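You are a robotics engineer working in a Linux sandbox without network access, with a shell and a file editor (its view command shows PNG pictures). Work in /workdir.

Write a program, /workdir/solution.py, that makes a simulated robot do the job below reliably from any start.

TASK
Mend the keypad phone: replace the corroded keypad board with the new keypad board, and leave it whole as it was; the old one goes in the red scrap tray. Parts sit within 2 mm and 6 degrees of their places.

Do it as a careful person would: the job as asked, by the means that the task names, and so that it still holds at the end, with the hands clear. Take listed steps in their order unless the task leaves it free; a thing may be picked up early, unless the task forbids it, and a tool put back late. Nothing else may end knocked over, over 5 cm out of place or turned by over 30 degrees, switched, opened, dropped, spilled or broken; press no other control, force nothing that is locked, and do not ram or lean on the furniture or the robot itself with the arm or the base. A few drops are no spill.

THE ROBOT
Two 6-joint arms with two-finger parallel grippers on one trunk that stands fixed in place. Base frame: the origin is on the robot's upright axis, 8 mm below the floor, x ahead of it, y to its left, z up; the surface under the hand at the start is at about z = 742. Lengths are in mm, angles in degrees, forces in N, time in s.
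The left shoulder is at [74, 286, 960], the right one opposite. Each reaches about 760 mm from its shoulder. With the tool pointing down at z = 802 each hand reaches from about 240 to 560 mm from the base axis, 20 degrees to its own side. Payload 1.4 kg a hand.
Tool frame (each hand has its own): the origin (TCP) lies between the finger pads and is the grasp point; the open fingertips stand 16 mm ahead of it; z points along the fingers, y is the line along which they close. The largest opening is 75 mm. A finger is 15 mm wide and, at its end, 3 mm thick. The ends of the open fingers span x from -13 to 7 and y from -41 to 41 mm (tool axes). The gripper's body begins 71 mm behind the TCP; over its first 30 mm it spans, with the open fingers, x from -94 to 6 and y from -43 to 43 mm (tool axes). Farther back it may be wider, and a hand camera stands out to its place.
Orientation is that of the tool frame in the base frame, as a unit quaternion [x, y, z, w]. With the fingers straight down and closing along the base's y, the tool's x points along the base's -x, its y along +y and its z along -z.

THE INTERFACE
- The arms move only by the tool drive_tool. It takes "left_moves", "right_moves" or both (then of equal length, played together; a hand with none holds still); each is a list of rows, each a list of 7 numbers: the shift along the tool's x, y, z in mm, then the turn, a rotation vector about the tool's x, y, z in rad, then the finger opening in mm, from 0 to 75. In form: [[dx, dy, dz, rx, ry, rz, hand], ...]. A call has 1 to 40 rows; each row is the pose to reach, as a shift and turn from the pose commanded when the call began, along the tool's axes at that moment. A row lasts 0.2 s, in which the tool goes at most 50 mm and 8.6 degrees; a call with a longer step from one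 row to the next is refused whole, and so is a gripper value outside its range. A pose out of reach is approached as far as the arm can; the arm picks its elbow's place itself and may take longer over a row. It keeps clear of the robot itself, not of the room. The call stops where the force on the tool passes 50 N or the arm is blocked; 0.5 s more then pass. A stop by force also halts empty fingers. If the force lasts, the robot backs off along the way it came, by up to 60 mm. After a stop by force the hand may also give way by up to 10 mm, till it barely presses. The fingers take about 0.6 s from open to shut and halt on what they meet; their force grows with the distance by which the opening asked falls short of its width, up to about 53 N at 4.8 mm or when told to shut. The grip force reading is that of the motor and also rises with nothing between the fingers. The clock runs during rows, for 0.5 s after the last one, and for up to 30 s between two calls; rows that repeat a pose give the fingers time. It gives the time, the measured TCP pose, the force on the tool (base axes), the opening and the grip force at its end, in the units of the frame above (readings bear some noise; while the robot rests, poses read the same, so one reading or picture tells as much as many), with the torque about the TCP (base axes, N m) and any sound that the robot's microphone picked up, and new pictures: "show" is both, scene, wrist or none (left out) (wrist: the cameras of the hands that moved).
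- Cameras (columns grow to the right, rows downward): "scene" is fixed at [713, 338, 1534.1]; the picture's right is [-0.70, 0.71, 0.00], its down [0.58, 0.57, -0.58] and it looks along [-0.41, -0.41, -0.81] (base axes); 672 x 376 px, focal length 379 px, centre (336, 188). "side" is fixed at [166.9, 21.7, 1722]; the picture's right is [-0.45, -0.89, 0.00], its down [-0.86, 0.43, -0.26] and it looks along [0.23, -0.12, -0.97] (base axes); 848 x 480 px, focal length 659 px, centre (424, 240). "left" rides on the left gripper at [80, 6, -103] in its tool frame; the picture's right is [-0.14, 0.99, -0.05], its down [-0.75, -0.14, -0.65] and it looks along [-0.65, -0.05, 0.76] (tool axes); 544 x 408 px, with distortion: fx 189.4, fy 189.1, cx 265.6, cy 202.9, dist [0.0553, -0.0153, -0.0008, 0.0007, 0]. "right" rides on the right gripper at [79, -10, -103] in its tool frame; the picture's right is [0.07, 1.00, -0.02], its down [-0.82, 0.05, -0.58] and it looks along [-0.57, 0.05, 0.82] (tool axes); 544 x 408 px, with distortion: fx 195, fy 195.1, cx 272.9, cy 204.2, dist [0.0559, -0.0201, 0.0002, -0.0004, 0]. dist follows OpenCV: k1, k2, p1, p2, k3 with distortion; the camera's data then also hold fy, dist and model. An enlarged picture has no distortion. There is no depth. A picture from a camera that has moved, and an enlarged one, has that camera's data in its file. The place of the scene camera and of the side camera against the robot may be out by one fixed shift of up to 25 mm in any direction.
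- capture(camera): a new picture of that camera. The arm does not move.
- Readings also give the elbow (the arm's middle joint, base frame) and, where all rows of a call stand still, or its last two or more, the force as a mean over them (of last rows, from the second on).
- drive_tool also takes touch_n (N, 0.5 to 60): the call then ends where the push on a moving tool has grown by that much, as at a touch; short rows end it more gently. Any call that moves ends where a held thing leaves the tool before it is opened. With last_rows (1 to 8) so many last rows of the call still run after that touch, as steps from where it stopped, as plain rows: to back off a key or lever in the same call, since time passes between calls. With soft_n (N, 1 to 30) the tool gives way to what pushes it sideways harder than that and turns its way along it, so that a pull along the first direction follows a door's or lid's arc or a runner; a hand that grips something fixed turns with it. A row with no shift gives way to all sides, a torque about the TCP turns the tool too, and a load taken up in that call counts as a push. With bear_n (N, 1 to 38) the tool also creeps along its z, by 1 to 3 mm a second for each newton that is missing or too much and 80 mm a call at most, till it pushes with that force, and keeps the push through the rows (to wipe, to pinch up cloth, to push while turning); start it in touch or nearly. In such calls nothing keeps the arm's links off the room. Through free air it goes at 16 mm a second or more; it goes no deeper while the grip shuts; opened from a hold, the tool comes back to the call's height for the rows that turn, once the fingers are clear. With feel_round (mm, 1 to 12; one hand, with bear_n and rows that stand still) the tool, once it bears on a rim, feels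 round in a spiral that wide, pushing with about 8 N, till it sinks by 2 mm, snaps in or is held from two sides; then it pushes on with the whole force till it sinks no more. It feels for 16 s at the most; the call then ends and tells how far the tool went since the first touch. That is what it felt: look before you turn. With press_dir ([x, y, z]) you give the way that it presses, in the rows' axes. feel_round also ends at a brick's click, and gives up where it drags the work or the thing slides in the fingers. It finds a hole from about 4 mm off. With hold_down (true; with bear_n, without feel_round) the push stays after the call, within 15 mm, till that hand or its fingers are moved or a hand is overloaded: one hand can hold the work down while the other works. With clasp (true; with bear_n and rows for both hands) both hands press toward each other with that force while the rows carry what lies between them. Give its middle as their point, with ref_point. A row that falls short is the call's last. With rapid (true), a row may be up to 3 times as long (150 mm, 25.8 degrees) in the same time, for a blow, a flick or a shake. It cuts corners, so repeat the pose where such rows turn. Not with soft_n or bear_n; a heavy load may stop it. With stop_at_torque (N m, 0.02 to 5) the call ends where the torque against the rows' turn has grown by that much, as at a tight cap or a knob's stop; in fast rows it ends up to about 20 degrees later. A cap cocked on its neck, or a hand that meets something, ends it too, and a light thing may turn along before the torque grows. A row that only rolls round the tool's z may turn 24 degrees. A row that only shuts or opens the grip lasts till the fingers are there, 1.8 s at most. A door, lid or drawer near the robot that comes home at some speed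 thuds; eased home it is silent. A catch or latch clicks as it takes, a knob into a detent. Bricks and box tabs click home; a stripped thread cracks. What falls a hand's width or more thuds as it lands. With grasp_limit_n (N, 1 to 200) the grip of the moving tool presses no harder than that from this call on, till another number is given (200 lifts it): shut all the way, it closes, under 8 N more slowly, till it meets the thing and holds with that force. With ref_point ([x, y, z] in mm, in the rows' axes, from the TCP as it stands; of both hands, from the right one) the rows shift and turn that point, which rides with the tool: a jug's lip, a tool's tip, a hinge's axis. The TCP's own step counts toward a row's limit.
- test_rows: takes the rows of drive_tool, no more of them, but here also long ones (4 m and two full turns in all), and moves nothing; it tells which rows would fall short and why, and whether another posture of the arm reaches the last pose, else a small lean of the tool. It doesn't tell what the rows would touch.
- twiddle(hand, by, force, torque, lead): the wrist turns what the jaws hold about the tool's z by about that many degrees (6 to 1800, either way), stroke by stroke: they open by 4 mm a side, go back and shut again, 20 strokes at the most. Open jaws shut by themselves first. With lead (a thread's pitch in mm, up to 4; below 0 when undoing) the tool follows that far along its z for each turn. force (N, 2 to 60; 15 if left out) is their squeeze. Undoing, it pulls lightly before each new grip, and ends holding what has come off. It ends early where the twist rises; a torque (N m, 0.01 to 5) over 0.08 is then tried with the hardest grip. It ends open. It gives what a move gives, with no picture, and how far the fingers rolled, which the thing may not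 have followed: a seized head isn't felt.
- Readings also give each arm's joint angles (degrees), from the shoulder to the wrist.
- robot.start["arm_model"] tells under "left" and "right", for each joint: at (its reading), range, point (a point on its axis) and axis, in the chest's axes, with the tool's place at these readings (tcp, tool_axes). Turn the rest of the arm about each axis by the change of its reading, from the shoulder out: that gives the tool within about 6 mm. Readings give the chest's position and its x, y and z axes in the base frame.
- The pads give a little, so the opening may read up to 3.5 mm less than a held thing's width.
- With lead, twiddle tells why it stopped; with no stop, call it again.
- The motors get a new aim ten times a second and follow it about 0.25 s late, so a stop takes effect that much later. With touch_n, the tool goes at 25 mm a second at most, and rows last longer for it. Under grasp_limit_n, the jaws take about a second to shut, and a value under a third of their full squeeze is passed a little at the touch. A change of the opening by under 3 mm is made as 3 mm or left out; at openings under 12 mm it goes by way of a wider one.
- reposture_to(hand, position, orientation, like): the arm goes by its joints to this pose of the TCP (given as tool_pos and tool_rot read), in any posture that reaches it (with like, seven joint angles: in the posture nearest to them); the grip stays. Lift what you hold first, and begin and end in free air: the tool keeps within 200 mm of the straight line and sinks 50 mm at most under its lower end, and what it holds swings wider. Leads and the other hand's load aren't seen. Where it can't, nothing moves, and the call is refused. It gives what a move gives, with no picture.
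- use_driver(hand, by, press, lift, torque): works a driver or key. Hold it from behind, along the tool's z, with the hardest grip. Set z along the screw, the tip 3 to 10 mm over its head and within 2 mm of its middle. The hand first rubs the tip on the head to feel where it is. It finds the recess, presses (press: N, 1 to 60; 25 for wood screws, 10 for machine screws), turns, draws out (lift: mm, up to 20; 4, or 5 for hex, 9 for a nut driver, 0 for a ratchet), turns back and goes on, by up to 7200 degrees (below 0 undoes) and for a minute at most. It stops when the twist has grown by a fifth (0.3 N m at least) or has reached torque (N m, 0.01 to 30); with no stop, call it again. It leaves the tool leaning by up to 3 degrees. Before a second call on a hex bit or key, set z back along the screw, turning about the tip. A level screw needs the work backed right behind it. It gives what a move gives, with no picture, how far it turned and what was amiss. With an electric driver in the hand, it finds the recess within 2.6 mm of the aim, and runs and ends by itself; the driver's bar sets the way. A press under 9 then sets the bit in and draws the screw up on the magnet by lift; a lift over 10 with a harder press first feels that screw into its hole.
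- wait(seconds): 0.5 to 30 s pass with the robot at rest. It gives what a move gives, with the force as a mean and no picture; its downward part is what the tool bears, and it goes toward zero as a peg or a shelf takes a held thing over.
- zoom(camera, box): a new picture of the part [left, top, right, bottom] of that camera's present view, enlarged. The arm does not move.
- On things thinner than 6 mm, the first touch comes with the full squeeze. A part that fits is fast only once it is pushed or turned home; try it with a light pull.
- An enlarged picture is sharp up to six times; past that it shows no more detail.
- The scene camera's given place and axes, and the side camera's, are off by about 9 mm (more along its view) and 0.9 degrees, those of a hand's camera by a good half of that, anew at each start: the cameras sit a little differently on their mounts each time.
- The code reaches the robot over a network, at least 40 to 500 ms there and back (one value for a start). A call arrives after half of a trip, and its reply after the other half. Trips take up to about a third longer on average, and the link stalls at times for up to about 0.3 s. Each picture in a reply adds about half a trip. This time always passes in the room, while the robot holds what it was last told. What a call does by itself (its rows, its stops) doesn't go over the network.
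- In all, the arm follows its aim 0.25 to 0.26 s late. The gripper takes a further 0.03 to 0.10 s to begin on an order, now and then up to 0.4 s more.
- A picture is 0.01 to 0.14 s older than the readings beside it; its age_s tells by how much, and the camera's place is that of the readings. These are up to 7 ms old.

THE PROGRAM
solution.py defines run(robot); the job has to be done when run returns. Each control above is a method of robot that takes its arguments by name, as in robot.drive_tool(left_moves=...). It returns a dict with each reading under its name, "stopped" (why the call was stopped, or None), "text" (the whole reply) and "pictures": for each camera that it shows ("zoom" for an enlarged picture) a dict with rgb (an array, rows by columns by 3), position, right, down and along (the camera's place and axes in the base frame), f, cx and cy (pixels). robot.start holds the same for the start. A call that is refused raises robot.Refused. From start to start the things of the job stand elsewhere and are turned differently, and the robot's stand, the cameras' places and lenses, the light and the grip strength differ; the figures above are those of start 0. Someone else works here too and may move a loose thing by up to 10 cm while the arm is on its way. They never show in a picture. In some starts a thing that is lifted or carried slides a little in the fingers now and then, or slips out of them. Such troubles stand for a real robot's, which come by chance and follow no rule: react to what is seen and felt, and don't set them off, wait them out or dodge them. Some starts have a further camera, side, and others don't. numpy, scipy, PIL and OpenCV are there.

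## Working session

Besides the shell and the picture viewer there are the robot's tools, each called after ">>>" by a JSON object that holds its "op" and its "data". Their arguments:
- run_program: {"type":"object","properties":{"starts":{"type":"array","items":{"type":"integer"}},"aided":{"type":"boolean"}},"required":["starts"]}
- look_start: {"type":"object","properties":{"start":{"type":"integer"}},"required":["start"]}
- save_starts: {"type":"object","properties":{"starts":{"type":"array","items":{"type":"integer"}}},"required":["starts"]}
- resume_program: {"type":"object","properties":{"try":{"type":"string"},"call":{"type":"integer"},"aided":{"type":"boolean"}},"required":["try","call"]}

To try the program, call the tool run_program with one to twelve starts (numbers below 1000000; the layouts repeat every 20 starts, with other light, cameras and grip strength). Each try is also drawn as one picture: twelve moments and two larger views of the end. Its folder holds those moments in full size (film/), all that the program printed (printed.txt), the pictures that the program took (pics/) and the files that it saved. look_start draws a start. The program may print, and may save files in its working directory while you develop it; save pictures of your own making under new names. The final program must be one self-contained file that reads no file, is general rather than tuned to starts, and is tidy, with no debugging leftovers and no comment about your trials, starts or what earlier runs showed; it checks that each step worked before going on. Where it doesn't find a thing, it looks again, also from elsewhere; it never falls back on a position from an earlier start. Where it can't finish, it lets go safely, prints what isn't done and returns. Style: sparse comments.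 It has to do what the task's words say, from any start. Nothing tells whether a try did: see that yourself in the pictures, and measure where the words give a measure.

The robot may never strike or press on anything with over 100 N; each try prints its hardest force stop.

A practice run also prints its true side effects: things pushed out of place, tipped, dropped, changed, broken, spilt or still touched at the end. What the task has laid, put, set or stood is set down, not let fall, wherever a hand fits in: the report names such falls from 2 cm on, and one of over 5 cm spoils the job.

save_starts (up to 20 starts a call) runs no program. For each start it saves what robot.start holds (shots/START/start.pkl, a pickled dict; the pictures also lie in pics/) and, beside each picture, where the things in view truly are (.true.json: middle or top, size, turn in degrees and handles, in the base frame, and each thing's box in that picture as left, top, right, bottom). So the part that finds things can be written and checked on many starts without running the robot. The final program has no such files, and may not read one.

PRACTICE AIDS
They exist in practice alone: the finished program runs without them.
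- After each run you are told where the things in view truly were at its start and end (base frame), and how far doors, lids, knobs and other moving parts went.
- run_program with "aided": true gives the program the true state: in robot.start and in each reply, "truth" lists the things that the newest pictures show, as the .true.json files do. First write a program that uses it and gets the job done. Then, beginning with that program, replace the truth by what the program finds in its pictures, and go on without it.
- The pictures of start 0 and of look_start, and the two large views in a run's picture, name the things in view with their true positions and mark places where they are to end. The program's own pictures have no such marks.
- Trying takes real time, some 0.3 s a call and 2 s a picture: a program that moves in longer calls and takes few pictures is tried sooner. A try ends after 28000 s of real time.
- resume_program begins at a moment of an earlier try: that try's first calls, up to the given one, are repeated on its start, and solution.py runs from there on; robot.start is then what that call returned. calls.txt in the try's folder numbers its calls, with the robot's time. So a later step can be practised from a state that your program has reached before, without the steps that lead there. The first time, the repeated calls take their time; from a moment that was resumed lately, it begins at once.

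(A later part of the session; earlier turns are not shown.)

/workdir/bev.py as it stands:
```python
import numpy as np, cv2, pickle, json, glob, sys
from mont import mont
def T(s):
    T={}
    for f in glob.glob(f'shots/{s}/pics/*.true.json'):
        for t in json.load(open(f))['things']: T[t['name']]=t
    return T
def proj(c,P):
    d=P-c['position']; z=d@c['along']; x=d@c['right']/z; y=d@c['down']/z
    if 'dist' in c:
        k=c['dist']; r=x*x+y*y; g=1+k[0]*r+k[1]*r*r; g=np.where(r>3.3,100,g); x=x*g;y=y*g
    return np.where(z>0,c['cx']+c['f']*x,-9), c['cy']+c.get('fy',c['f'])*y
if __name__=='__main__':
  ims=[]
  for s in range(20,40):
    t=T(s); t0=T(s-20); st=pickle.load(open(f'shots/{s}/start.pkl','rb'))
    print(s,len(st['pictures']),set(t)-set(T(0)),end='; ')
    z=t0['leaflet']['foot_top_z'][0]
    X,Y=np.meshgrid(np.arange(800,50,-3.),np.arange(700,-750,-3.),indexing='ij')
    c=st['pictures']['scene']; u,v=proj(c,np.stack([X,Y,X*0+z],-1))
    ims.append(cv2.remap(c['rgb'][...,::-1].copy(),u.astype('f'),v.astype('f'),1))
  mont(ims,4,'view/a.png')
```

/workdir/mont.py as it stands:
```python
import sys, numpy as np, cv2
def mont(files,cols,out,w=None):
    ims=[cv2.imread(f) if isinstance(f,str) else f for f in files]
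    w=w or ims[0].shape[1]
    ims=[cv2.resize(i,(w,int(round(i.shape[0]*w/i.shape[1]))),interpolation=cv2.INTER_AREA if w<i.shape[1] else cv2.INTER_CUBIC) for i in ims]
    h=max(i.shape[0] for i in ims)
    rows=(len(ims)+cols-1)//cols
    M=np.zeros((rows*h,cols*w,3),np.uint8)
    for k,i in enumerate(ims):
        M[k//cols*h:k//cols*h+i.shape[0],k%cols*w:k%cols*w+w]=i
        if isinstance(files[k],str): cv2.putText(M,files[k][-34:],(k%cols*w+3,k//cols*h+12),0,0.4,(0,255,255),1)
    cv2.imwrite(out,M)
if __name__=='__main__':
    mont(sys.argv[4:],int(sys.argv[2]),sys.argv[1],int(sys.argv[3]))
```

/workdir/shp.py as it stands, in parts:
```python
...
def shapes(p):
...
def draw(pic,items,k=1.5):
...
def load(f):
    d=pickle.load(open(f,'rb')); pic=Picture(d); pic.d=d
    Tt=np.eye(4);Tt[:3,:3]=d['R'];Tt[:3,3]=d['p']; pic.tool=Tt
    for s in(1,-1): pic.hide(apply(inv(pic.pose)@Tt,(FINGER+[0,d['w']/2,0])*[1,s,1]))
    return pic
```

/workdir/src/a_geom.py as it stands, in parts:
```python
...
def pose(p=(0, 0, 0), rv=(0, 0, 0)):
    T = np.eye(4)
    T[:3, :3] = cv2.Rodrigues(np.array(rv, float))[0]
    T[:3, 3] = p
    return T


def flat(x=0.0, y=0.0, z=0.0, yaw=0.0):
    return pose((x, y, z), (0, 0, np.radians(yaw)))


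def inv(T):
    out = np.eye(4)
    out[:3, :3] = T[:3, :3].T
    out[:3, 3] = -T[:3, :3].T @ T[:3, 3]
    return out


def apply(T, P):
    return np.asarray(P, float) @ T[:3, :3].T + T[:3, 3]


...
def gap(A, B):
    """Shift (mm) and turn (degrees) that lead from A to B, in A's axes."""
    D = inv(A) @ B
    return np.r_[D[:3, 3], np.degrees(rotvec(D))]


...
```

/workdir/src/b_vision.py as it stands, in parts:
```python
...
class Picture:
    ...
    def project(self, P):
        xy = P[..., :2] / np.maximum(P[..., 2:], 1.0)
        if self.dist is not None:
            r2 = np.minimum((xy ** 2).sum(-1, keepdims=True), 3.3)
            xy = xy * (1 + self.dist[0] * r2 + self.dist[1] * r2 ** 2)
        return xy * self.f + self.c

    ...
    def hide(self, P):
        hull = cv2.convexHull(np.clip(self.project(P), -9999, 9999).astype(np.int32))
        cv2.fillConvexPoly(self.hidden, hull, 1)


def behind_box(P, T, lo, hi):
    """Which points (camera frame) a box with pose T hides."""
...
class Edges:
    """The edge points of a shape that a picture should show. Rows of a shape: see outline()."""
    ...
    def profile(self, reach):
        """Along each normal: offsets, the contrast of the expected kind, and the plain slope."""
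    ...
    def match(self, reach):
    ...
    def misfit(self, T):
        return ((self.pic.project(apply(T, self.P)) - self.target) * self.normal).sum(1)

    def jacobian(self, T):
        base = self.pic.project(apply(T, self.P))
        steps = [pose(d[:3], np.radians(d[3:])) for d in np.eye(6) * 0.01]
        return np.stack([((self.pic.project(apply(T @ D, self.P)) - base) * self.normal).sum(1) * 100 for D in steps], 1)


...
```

View /workdir/view/a.png

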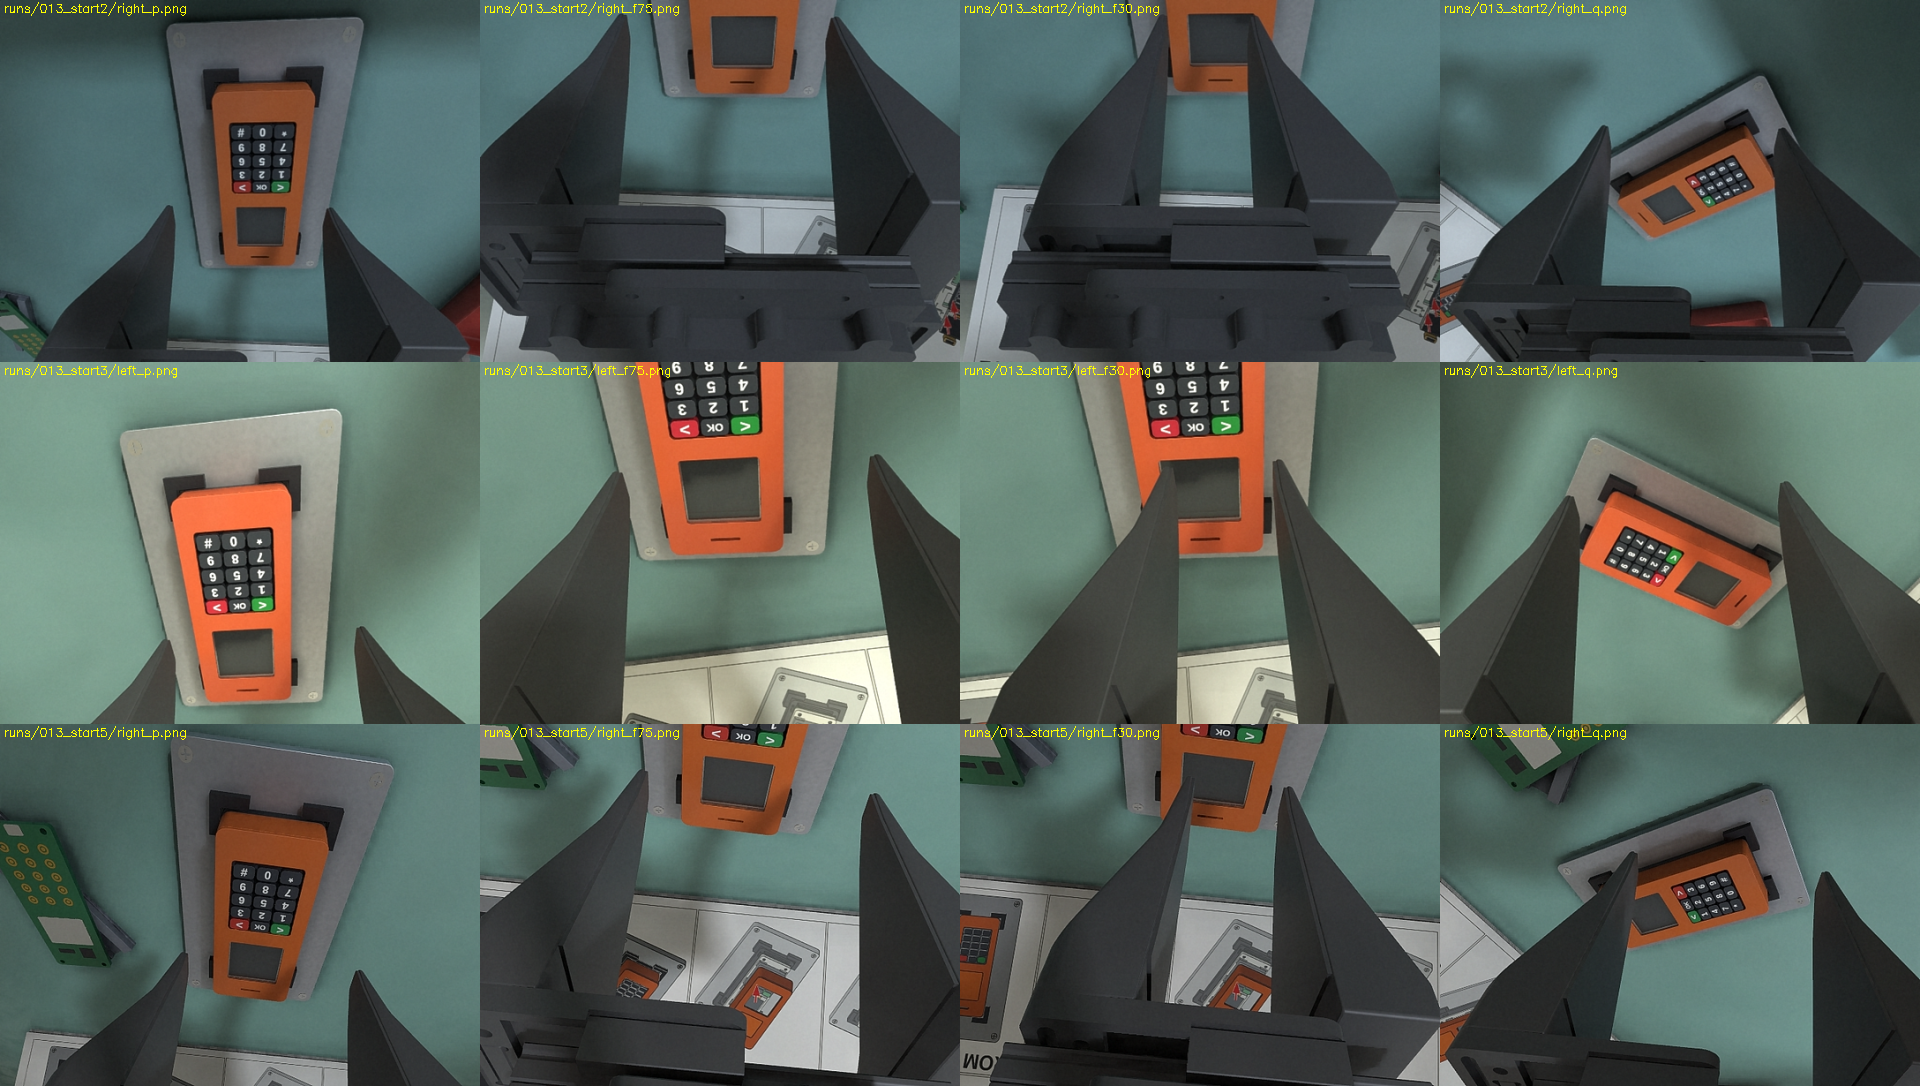

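```bash
cd /workdir && cat > fm.py <<'EOF'
from shp import *
F0=dict(xa=-5,xb=-14,zb=10,xc=-40,zc=-10,t=3,y1=6,x1=7,y2=12,x2=7,y3=24,x3=7,g=0.0,x0=7)
def finger(p,w):
    g=type('o',(),p)
    pts=np.array([(g.xc,g.g,g.zc),(g.xb,g.g,g.zb),(g.xa,g.g,16),(7,g.g,16),(g.x0,g.t,16),(g.x1,g.y1,6),(g.x2,g.y2,-10),(g.x3,g.y3,-30)],float)+[0,w/2,0]
    rows=[]
    for i,(n,no) in enumerate(zip((14,6,8,3,8,10,14),[(0,-1,0)]*3+[(1,0,1)]+[(0,1,0)]*3)):
        a,b=pts[i],pts[i+1]; t=(b-a)/np.linalg.norm(b-a)
        for k in range(n):
            for s in(1,-1):
                m=np.array([1,s,1]); rows.append([*((a+(b-a)*(k+.5)/n)*m),*(t*m),*(no*m),0,*DARK])
    return np.array(rows)
def raw(f):
    d=pickle.load(open(f,'rb')); pic=Picture(d); pic.d=d
    Tt=np.eye(4);Tt[:3,:3]=d['R'];Tt[:3,3]=d['p']; pic.tool=Tt; return pic
if __name__=='__main__':
    ims=[]
    for s,h in((3,'left'),(5,'right'),(11,'left')):
        pic=raw(f'runs/013_start{s}/{h}_f75.pkl'); T=inv(pic.pose)@pic.tool
        for sg in(-1,1):
            u,v=pic.project(apply(T,[7,sg*39,16])).astype(int); u=np.clip(u,70,544-70); v=np.clip(v,30,408-110)
            ims.append(cv2.resize(pic.rgb[v-30:v+110,u-70:u+70,::-1],None,fx=4.5,fy=4.5,interpolation=cv2.INTER_CUBIC))
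    mont(ims,3,'view/a.png')
EOF
python3 fm.py
```

```text
(no output)
```

View /workdir/view/a.png

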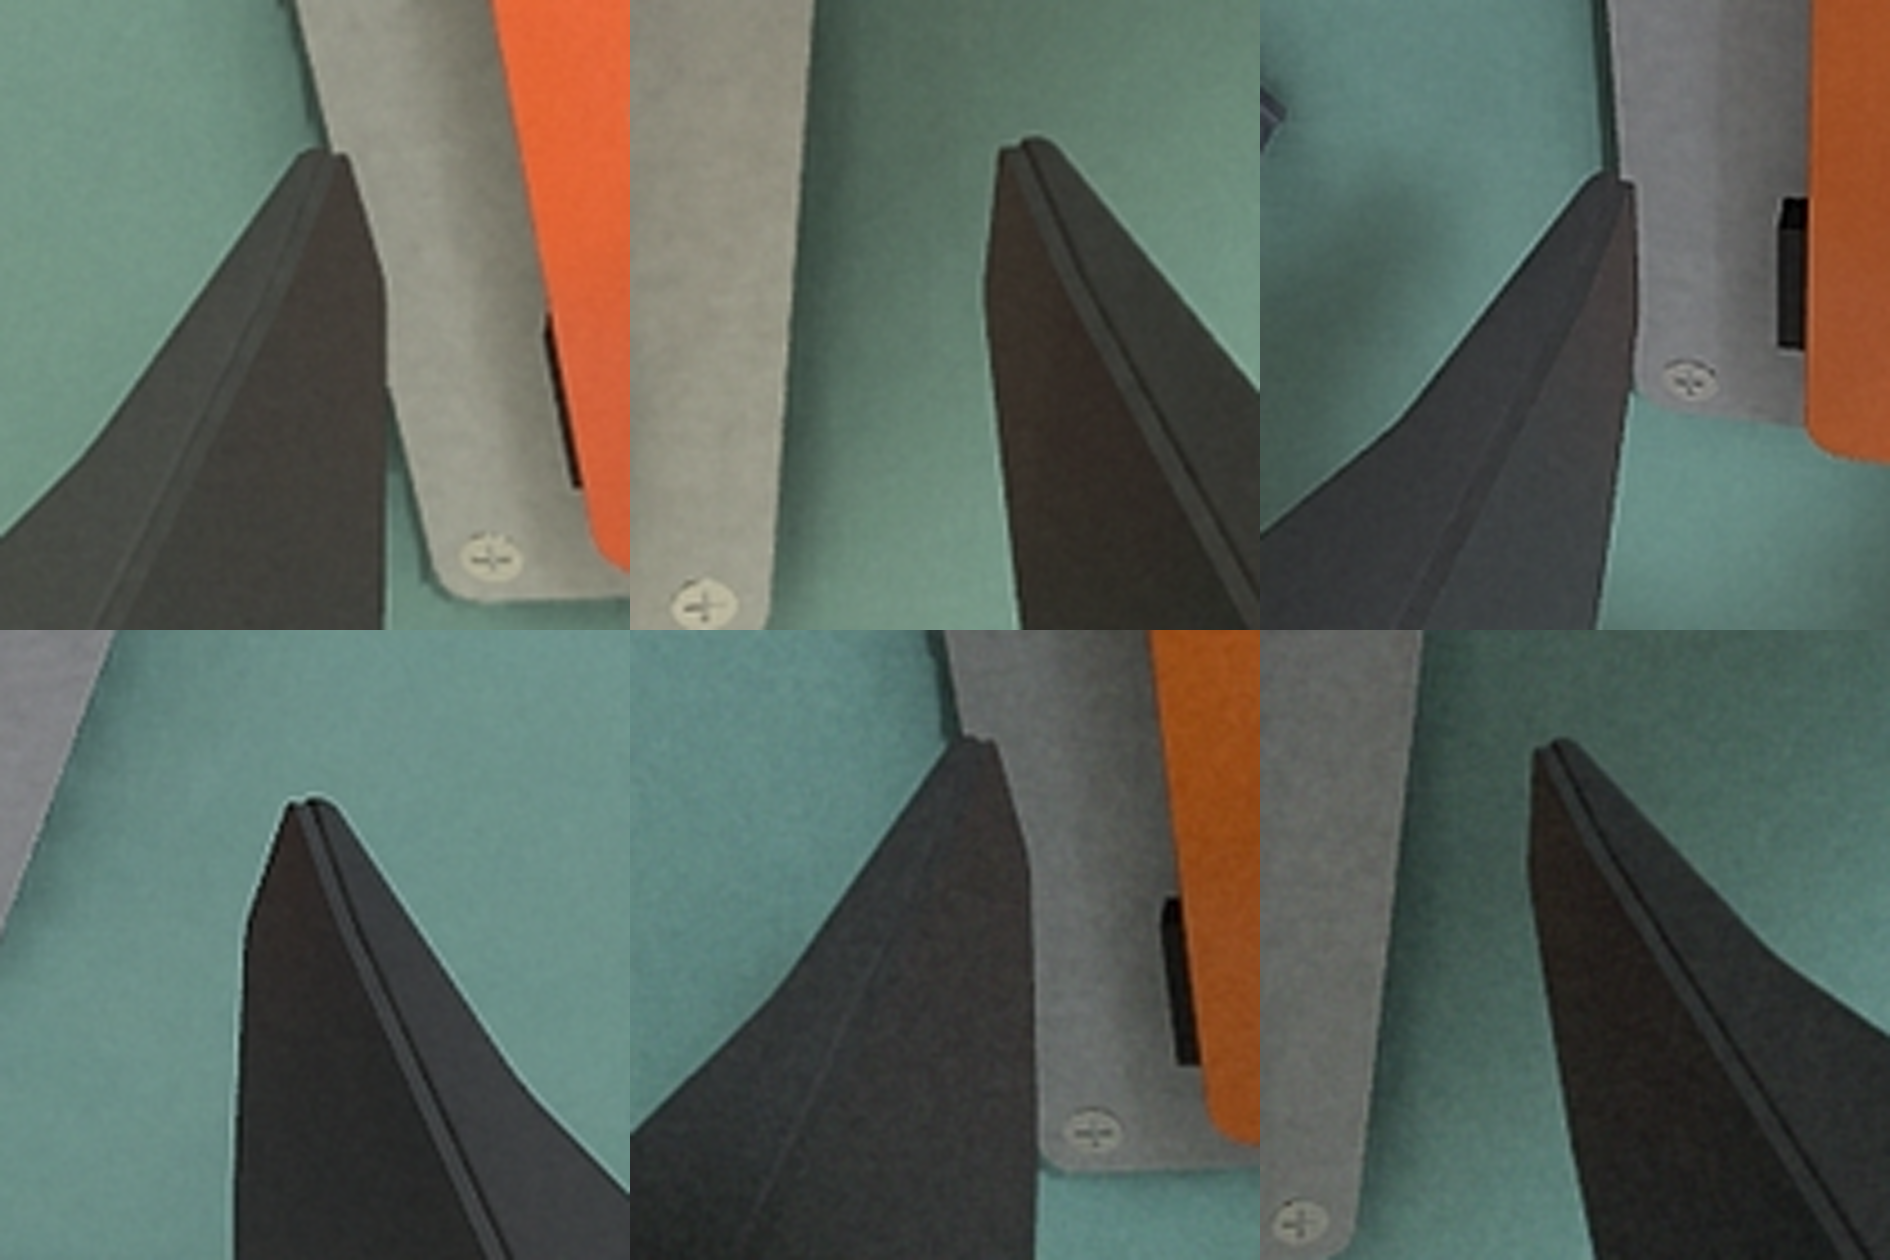

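```bash
cd /workdir && cat > fm.py <<'EOF'
from shp import *
F0=dict(xa=-5,za=15.7,zc=-10,zt=15.7,t=3,x1=7,y1=12,z1=-16,x2=7,y2=26,g=0.0)
def finger(p,w):
    g=type('o',(),p)
    pts=np.array([(-40,g.g,g.zc),(g.xa,g.g,g.za),(7,g.g,g.zt),(7,g.t,16.2),(g.x1,g.y1,g.z1),(g.x2,g.y2,-36)],float)+[0,w/2,0]
    rows=[]
    for i,(n,no) in enumerate(zip((16,8,4,14,10),[(0,-1,0)]*2+[(1,0,1)]+[(0,1,0)]*2)):
        a,b=pts[i],pts[i+1]; t=(b-a)/np.linalg.norm(b-a)
        for k in range(n):
            for s in(1,-1):
                m=np.array([1,s,1]); rows.append([*((a+(b-a)*(k+1)/(n+1))*m),*(t*m),*(no*m),0,*DARK])
    return np.array(rows)
def raw(f):
    d=pickle.load(open(f,'rb')); pic=Picture(d); pic.d=d
    Tt=np.eye(4);Tt[:3,:3]=d['R'];Tt[:3,3]=d['p']; pic.tool=Tt; return pic
def search(pic,sh,T,reach):
    while reach>.6:
        e=Edges(pic,sh,T); J=e.jacobian(T)[:,:3]
        per=pic.f[0]/np.linalg.norm(T[:3,3]); s,c,_=e.profile(np.ceil(2.5*reach*per))
        w=int(reach*per/7)*2+1
        votes=cv2.blur(cv2.dilate(np.clip(c,0,.3).astype('f'),np.ones((1,w),np.uint8)),(w,1))
        G=np.stack(np.meshgrid(*[np.linspace(-reach,reach,15)]*3),-1).reshape(-1,3)
        k=np.clip(np.rint(2*(G@J.T-s[0])).astype(int),0,len(s)-1)
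        T=T@pose(G[votes[np.arange(len(J)),k].mean(1).argmax()]); reach/=2
    return T
if __name__=='__main__':
    obs=[]; P=dict(F0); names=list(P)
    for s in(2,3,5,11,13):
        for h in('left','right'):
            pics=[raw(f'runs/013_start{s}/{h}_{n}.pkl') for n in('f75','f30')]; T=inv(pics[0].pose)@pics[0].tool
            obs.append([pics,search(pics[0],finger(P,pics[0].d['w']),T,10),T])
    for span in(12,8,5,3,3):
        E=[]
        for o in obs:
            for pic in o[0]:
                e=Edges(pic,finger(P,pic.d['w']),o[1]); e.match(span); E.append(e)
        n=len(names)
        def res(x):
            out=[(x[:n]-np.array(list(F0.values())))*.1]; p=dict(zip(names,x)); base=finger(p,0)
            for i,o in enumerate(obs):
                d=x[n+6*i:][:6]; T=o[1]@pose(d[:3],np.radians(d[3:]))
                out.append(gap(inv(o[2]),inv(T))/[3,3,3,.3,.3,.3]*.3)
                for e in E[2*i:2*i+2]:
                    e.P=base[e.index,:3].copy(); e.P[:,1]+=np.where(e.index%2,-1,1)*e.pic.d['w']/2; out.append(e.misfit(T)*e.weight)
            return np.concatenate(out)
        r=least_squares(res,np.r_[list(P.values()),np.zeros(6*len(obs))],loss='soft_l1',f_scale=.4,max_nfev=12)
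        P=dict(zip(names,r.x)); print(np.median(abs(r.fun)),{k:round(float(v),2) for k,v in P.items()})
        for i,o in enumerate(obs): d=r.x[n+6*i:][:6]; o[1]=o[1]@pose(d[:3],np.radians(d[3:]))
    for o in obs: print(inv(o[2])[:3,3],inv(o[1])[:3,3]-inv(o[2])[:3,3],gap(o[2],o[1]),[p.d['w'] for p in o[0]])
    mont([draw(p,[(finger(P,p.d['w']),o[1],())],1.2) for o in obs[:3] for p in o[0]],3,'view/a.png')
    pickle.dump((P,[o[1] for o in obs]),open('F.pkl','wb'))
EOF
python3 fm.py
```

```text
0.49878838828170236 {'xa': -6.77, 'za': 17.3, 'zc': -22.74, 'zt': 18.26, 't': 2.46, 'x1': 7.1, 'y1': 8.88, 'z1': -16.02, 'x2': 5.07, 'y2': 18.34, 'g': 0.22}
0.37722177495444686 {'xa': -7.06, 'za': 18.6, 'zc': -26.37, 'zt': 18.4, 't': 2.74, 'x1': 6.98, 'y1': 7.92, 'z1': -12.18, 'x2': 5.75, 'y2': 18.62, 'g': 0.36}
0.210894360689386 {'xa': -6.44, 'za': 15.63, 'zc': -34.32, 'zt': 15.4, 't': 2.97, 'x1': 7.98, 'y1': 7.53, 'z1': -12.77, 'x2': 8.05, 'y2': 17.21, 'g': 0.3}
0.19071180657307685 {'xa': -6.4, 'za': 15.56, 'zc': -34.88, 'zt': 15.35, 't': 3.06, 'x1': 8.06, 'y1': 7.53, 'z1': -12.76, 'x2': 7.97, 'y2': 17.34, 'g': 0.28}
0.19200113969896904 {'xa': -6.44, 'za': 15.58, 'zc': -34.9, 'zt': 15.39, 't': 3.06, 'x1': 8.06, 'y1': 7.53, 'z1': -12.74, 'x2': 7.98, 'y2': 17.35, 'g': 0.28}
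[  83.52   10.74 -103.09] [-3.44 -0.5   5.26] [ 2.88 -0.09 -5.78  0.15 -0.35  0.24] [74.9, 30.1]
[  77.17   -6.45 -103.61] [ 6.32  1.51 -7.16] [-6.15 -0.69  7.25 -0.02  0.06 -0.54] [74.9, 30.4]
[  84.2     9.16 -100.23] [-3.25 -2.66  4.72] [ 2.88  2.8  -5.02  0.2  -0.2  -0.33] [75.0, 30.1]
[  84.52   -2.06 -102.72] [7.33 3.93 1.38] [-7.49 -3.35 -1.52 -0.4  -0.09  0.08] [75.0, 29.7]
[  78.57    6.72 -103.06] [ 0.24 -5.24 -0.16] [-0.27  4.85  0.13  0.13 -0.02  0.11] [75.0, 29.6]
[  80.93   -8.07 -103.85] [ 6.44 -1.99 -3.26] [-5.2   1.47  4.31  0.14  0.68  0.18] [75.0, 30.0]
[  79.32    5.13 -102.24] [ 2.17 -0.77 -7.45] [-2.02  0.13  7.53  0.35  0.08 -0.02] [75.1, 30.3]
[  82.45  -11.6  -103.73] [-3.06  2.98  9.92] [  2.9   -2.74 -10.08  -0.21  -0.09   0.07] [75.1, 30.6]
[  77.6     9.81 -100.53] [-1.93  1.83 -2.82] [ 1.75 -3.18  2.53  0.61 -0.12  0.19] [75.1, 30.3]
[  81.75   -5.39 -104.66] [ 5.97 -1.01  4.66] [-5.48  0.29 -4.19  0.41  0.28 -0.  ] [75.1, 29.6]
```

View /workdir/view/a.png

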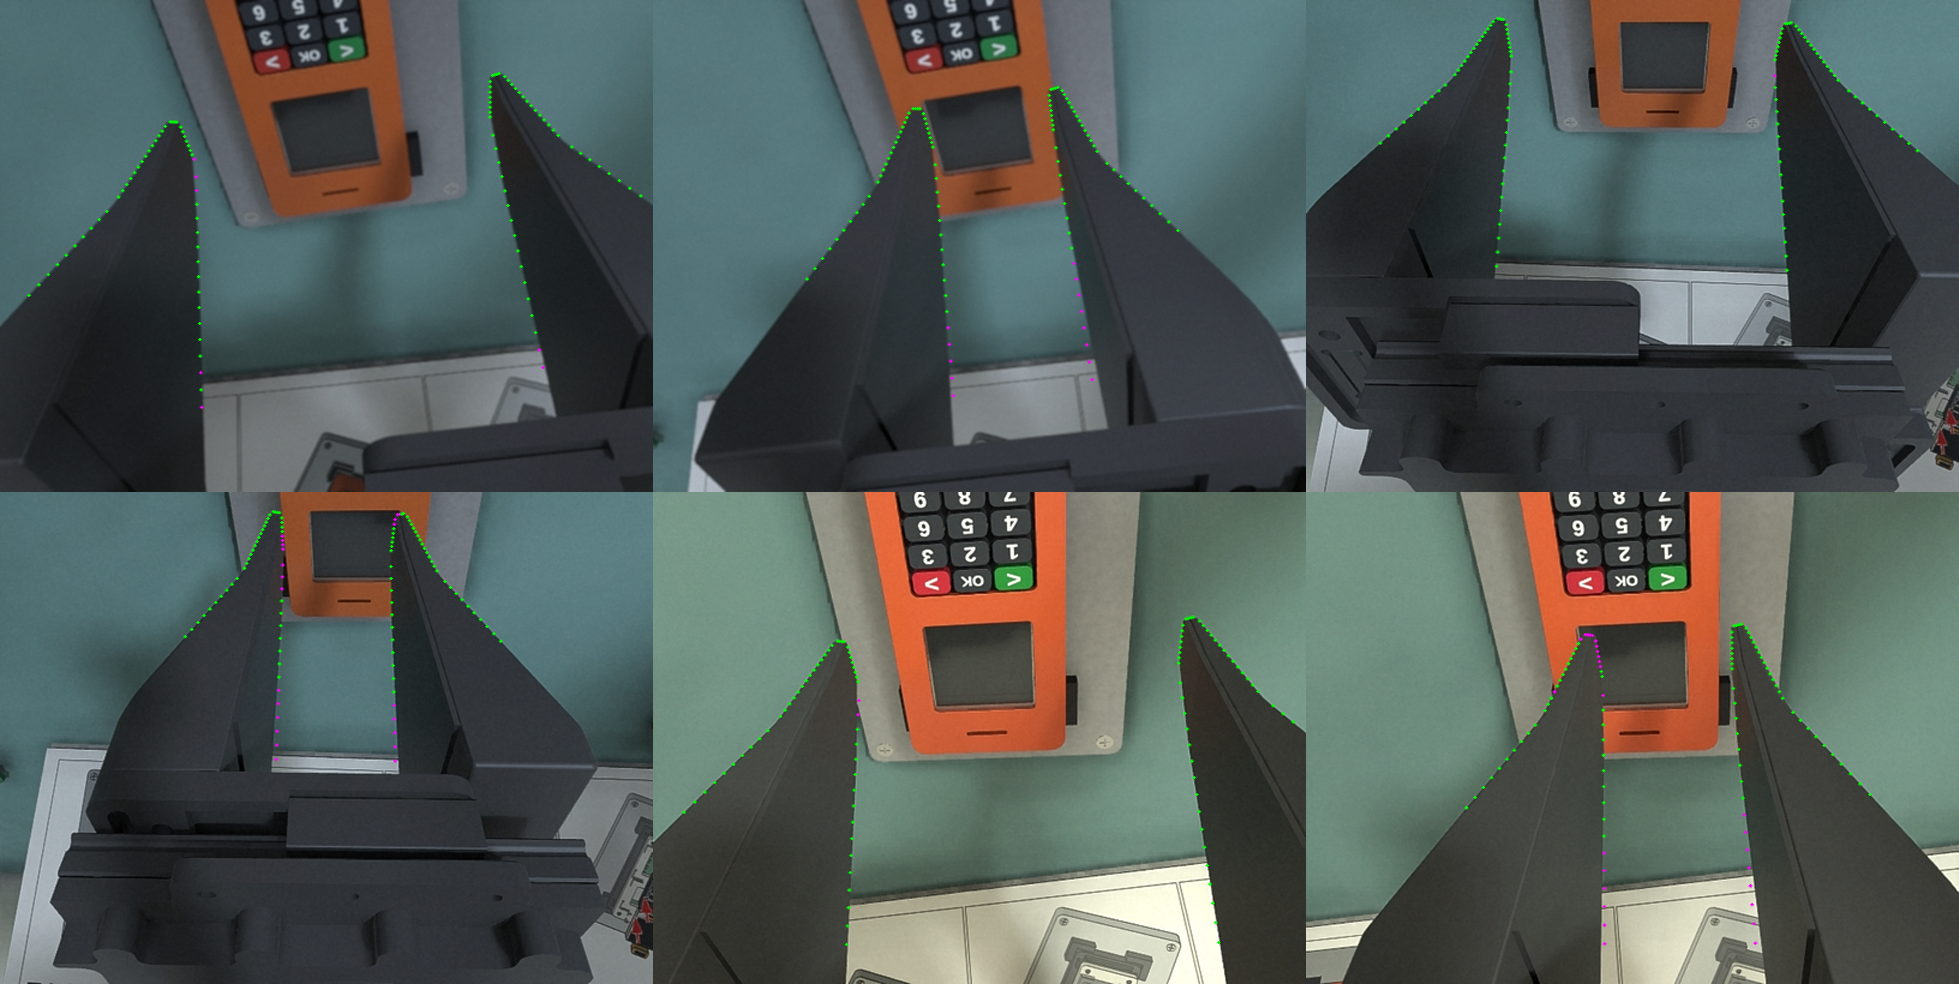

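```bash
cd /workdir && sed -i 's/^F0=.*/F0=dict(xa=-6.4,za=15.6,zc=-35,zt=15.4,t=3,x1=7.5,y1=7.5,z1=-12.7,x2=7.5,y2=17.3,g=0.0,yc=0,ya=0)/; s/(-40,g.g,g.zc),(g.xa,g.g,g.za)/(-40,g.yc,g.zc),(g.xa,g.ya,g.za)/; s/for span in(12,8,5,3,3)/for span in(6,4,3,3)/' fm.py && python3 fm.py && cat > sc.py <<'EOF'
from fm import *
from bev import T as TR
P=pickle.load(open('P.pkl','rb')); S=shapes(P); FP,HE=pickle.load(open('F.pkl','rb'))
i=0
for s in(2,3,5,11,13):
    t=TR(s); c=t['orange front cover']; 
    if s==2: print(t.keys(), c)
    print(s,{k:v['size'] for k,v in t.items() if k!='leaflet'} if 'size' in c else '')
    obs=[]
    for h in('left','right'):
        he=HE[i]; i+=1
        for n in 'pq':
            pic=raw(f'runs/013_start{s}/{h}_{n}.pkl')
            for sg in(1,-1): pic.hide(apply(he,(FINGER+[0,37.5,0])*[1,sg,1]))
            W=flat(*(np.array(c['centre'])-[0,0,15.4]),c['yaw']+90); T0=he@inv(pic.tool)@W
            sh=np.vstack([S['holder'],S['cover']]); keep=np.ones(len(sh),bool)
            keep[:len(S['holder'])]=~behind_box(apply(T0,S['holder'][:,:3]),T0,(-60,-27,0),(60,27,25))
            T,q=fit([pic],sh[keep],T0,18); T,q=fit([pic],sh[keep],T,3)
            k1=keep.copy(); k1[len(S['holder']):]=False
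            Th,qh=fit([pic],sh[k1],T,2); Tc,qc=fit([pic],S['cover'],T,2)
            print(h,n,round(q,2),'tool err',gap(pic.tool,W@inv(T)@he),'cover in holder',gap(Th,Tc),round(qh,2),round(qc,2))
EOF
python3 sc.py
```

```text
0.15302070212322139 {'xa': -5.89, 'za': 14.17, 'zc': -24.51, 'zt': 15.45, 't': 2.95, 'x1': 7.9, 'y1': 7.61, 'z1': -12.2, 'x2': 8.07, 'y2': 17.64, 'g': 0.1, 'yc': 1.81, 'ya': -0.2}
0.1332078865933326 {'xa': -5.96, 'za': 14.11, 'zc': -25.73, 'zt': 15.19, 't': 2.93, 'x1': 7.65, 'y1': 7.58, 'z1': -12.21, 'x2': 7.61, 'y2': 17.58, 'g': 0.03, 'yc': 1.45, 'ya': -0.16}
0.13121624021704137 {'xa': -6.0, 'za': 14.1, 'zc': -25.81, 'zt': 15.13, 't': 2.93, 'x1': 7.64, 'y1': 7.58, 'z1': -12.21, 'x2': 7.61, 'y2': 17.58, 'g': 0.01, 'yc': 1.46, 'ya': -0.16}
0.13195867761096564 {'xa': -6.01, 'za': 14.09, 'zc': -25.82, 'zt': 15.11, 't': 2.93, 'x1': 7.63, 'y1': 7.58, 'z1': -12.21, 'x2': 7.61, 'y2': 17.58, 'g': 0.01, 'yc': 1.46, 'ya': -0.16}
[  83.52   10.74 -103.09] [-3.68 -0.61  5.73] [ 3.2  -0.05 -6.19  0.11 -0.32  0.34] [74.9, 30.1]
[  77.17   -6.45 -103.61] [ 6.03  1.66 -6.8 ] [-5.86 -0.7   6.88 -0.03  0.06 -0.62] [74.9, 30.4]
[  84.2     9.16 -100.23] [-3.39 -2.8   5.2 ] [ 3.19  2.84 -5.37  0.16 -0.11 -0.22] [75.0, 30.1]
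[  84.52   -2.06 -102.72] [7.09 3.94 1.93] [-7.14 -3.34 -1.96 -0.41 -0.02  0.07] [75.0, 29.7]
[  78.57    6.72 -103.06] [-0.07 -5.26  0.32] [ 0.06  4.86 -0.33  0.13 -0.01  0.12] [75.0, 29.6]
[  80.93   -8.07 -103.85] [ 6.16 -1.91 -2.85] [-4.89  1.46  3.91  0.15  0.69  0.12] [75.0, 30.0]
[  79.32    5.13 -102.24] [ 1.84 -0.86 -7.1 ] [-1.73  0.17  7.15  0.32  0.06  0.06] [75.1, 30.3]
[  82.45  -11.6  -103.73] [-3.37  3.16 10.39] [  3.24  -2.78 -10.53  -0.17  -0.08  -0.07] [75.1, 30.6]
[  77.6     9.81 -100.53] [-2.31  1.78 -2.43] [ 2.07 -3.13  2.08  0.55 -0.17  0.27] [75.1, 30.3]
[  81.75   -5.39 -104.66] [ 5.77 -0.86  5.04] [-5.2   0.3  -4.52  0.39  0.32 -0.08] [75.1, 29.6]
dict_keys(['new keypad board', 'grey rubber keypad', 'small phone display', 'black back shell', 'orange front cover', 'scrap', 'red scrap tray', 'leaflet', 'narrow board rest']) {'name': 'orange front cover', 'centre': [345.0, -42.0, 759.0], 'size': [51.0, 115.0, 18.0], 'yaw': -91.0, 'tilt': 0, 'foot_top_z': [750.0, 768.0], 'box': [158, 118, 222, 196]}
2 {'new keypad board': [42.0, 106.0, 3.0], 'grey rubber keypad': [38.0, 43.0, 9.0], 'small phone display': [34.0, 38.0, 6.0], 'black back shell': [51.0, 115.0, 17.0], 'orange front cover': [51.0, 115.0, 18.0], 'scrap': [87.0, 145.0], 'red scrap tray': [93.0, 150.0, 24.0], 'narrow board rest': [29.0, 106.0, 8.0]}
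left p 0.88 tool err [-1.34  7.98 -1.77 -0.77  1.    0.7 ] cover in holder [-0.14  0.03  0.16 -0.96 -0.19 -0.01] 0.8 0.94
left q 0.91 tool err [ 8.12  5.95 -1.99  0.48  1.13  0.63] cover in holder [-0.69  2.77  0.15 -3.73  1.43 -0.85] 0.64 0.94
right p 0.88 tool err [-1.38 -3.4  -2.58  1.97 -0.79  2.73] cover in holder [-0.21  0.06  0.27 -0.1  -0.03 -0.  ] 0.81 0.92
right q 0.85 tool err [ 7.77 -4.19 -2.11  0.97 -0.26  2.67] cover in holder [-1.22 -7.29  9.24  1.85 -0.29 -0.08] 0.7 0.89
3 {'new keypad board': [43.0, 108.0, 3.0], 'grey rubber keypad': [39.0, 44.0, 10.0], 'small phone display': [35.0, 39.0, 6.0], 'black back shell': [52.0, 118.0, 17.0], 'orange front cover': [52.0, 118.0, 19.0], 'scrap': [88.0, 150.0], 'red scrap tray': [93.0, 156.0, 25.0], 'narrow board rest': [29.0, 107.0, 7.0]}
left p 0.97 tool err [-5.04  9.76  0.28 -1.63  2.83 -1.9 ] cover in holder [-0.03  0.13 -0.02  0.04  0.01 -0.02] 0.98 0.94
left q 0.85 tool err [ 5.87  5.94  0.47  1.46  2.92 -2.07] cover in holder [-0.54  5.1   3.67 -2.74  2.41 -1.29] 0.55 0.93
right p 0.79 tool err [-0.38 -1.73  1.68 -0.5   0.21  1.32] cover in holder [-0.25 -0.05  0.04 -0.25  0.   -0.01] 0.61 0.9
right q 0.76 tool err [-0.83  2.25  2.02 -0.22 -0.64  1.23] cover in holder [-1.8  -5.38  5.78  2.52  1.    0.85] 0.81 0.92
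5 {'new keypad board': [41.0, 104.0, 3.0], 'grey rubber keypad': [37.0, 43.0, 9.0], 'small phone display': [33.0, 37.0, 6.0], 'black back shell': [50.0, 113.0, 17.0], 'orange front cover': [50.0, 113.0, 18.0], 'scrap': [92.0, 146.0], 'red scrap tray': [98.0, 151.0, 24.0], 'narrow board rest': [30.0, 109.0, 8.0]}
left p 0.95 tool err [ 1.69 -4.03 -9.22  0.3  -2.02 -1.57] cover in holder [-0.29 -0.08  0.15 -0.31 -0.01  0.01] 0.95 0.92
left q 0.93 tool err [ 3.9  -5.62 -5.67 -1.69 -2.25 -1.05] cover in holder [-0.79  3.87  3.21 -3.64  1.47 -1.02] 0.69 0.94
right p 0.97 tool err [ 3.55  2.85 -7.72  0.63 -1.69 -1.27] cover in holder [-0.11  0.04  0.06 -0.13 -0.04  0.01] 0.97 0.94
right q 0.66 tool err [ 2.37  1.66 -9.23  1.97  0.04 -1.37] cover in holder [-0.67 -4.03  4.04  4.6   0.24  0.22] 0.73 0.91
11 {'new keypad board': [43.0, 110.0, 3.0], 'grey rubber keypad': [39.0, 45.0, 10.0], 'small phone display': [35.0, 39.0, 6.0], 'black back shell': [53.0, 119.0, 18.0], 'orange front cover': [53.0, 119.0, 19.0], 'scrap': [92.0, 148.0], 'red scrap tray': [97.0, 153.0, 25.0], 'narrow board rest': [30.0, 111.0, 8.0]}
left p 0.89 tool err [-5.71  1.17  2.71 -0.6  -0.47 -5.61] cover in holder [-0.11  0.12  0.18 -0.08 -0.11 -0.02] 0.8 0.95
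left q 0.91 tool err [-1.98 -1.06  2.52 -1.19  0.48 -5.55] cover in holder [-0.71  3.97  1.36 -0.36  0.61 -0.41] 0.55 0.94
right p 0.24 tool err [  6.29 -22.3   -7.2   -1.39   1.92   0.48] cover in holder [ 4.77 -0.95 -2.01  1.32 -3.93 -0.38] 0.33 0.3
right q 0.82 tool err [  7.8  -11.09   6.44   0.57   3.08  -1.27] cover in holder [-0.41 -2.59  0.62  4.55  0.42  0.4 ] 0.7 0.85
13 {'new keypad board': [41.0, 103.0, 3.0], 'grey rubber keypad': [37.0, 42.0, 9.0], 'small phone display': [33.0, 37.0, 6.0], 'black back shell': [50.0, 113.0, 17.0], 'orange front cover': [50.0, 113.0, 18.0], 'scrap': [88.0, 154.0], 'narrow board rest': [30.0, 110.0, 8.0], 'red scrap tray': [93.0, 160.0, 24.0]}
left p 0.94 tool err [ 1.08  8.35 -5.5  -0.03  1.76  0.86] cover in holder [-0.13  0.18  0.13  0.05 -0.02 -0.02] 0.91 0.94
left q 0.86 tool err [ 9.85  4.06 -5.86  1.55  1.18  0.94] cover in holder [-0.32  2.02  0.48 -5.09  0.22 -0.42] 0.68 0.91
right p 0.8 tool err [ 8.94 11.01 -8.5  -4.51 -0.89  4.68] cover in holder [-0.03  0.05  0.03 -0.04 -0.06  0.  ] 0.62 0.94
right q 0.88 tool err [ 2.12 15.25 -8.22 -1.75 -3.85  4.74] cover in holder [-0.8  -6.15  5.4   2.49 -0.07  0.22] 0.64 0.94
```

```bash
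cd /workdir && sed -i 's/^i=0$/i=0; ims=[]/; s/^            print(h,n.*/            if n=="q" or (s in(3,13) and h=="right"): ims.append(draw(pic,[(sh[keep],Tc,())],1.3))/; /^    print(s,/d; /if s==2: print/d' sc.py && echo "mont([ims[i] for i in (1,2,3,4,6,10)],3,'view/a.png')" >> sc.py && python3 sc.py
```

```text
(no output)
```

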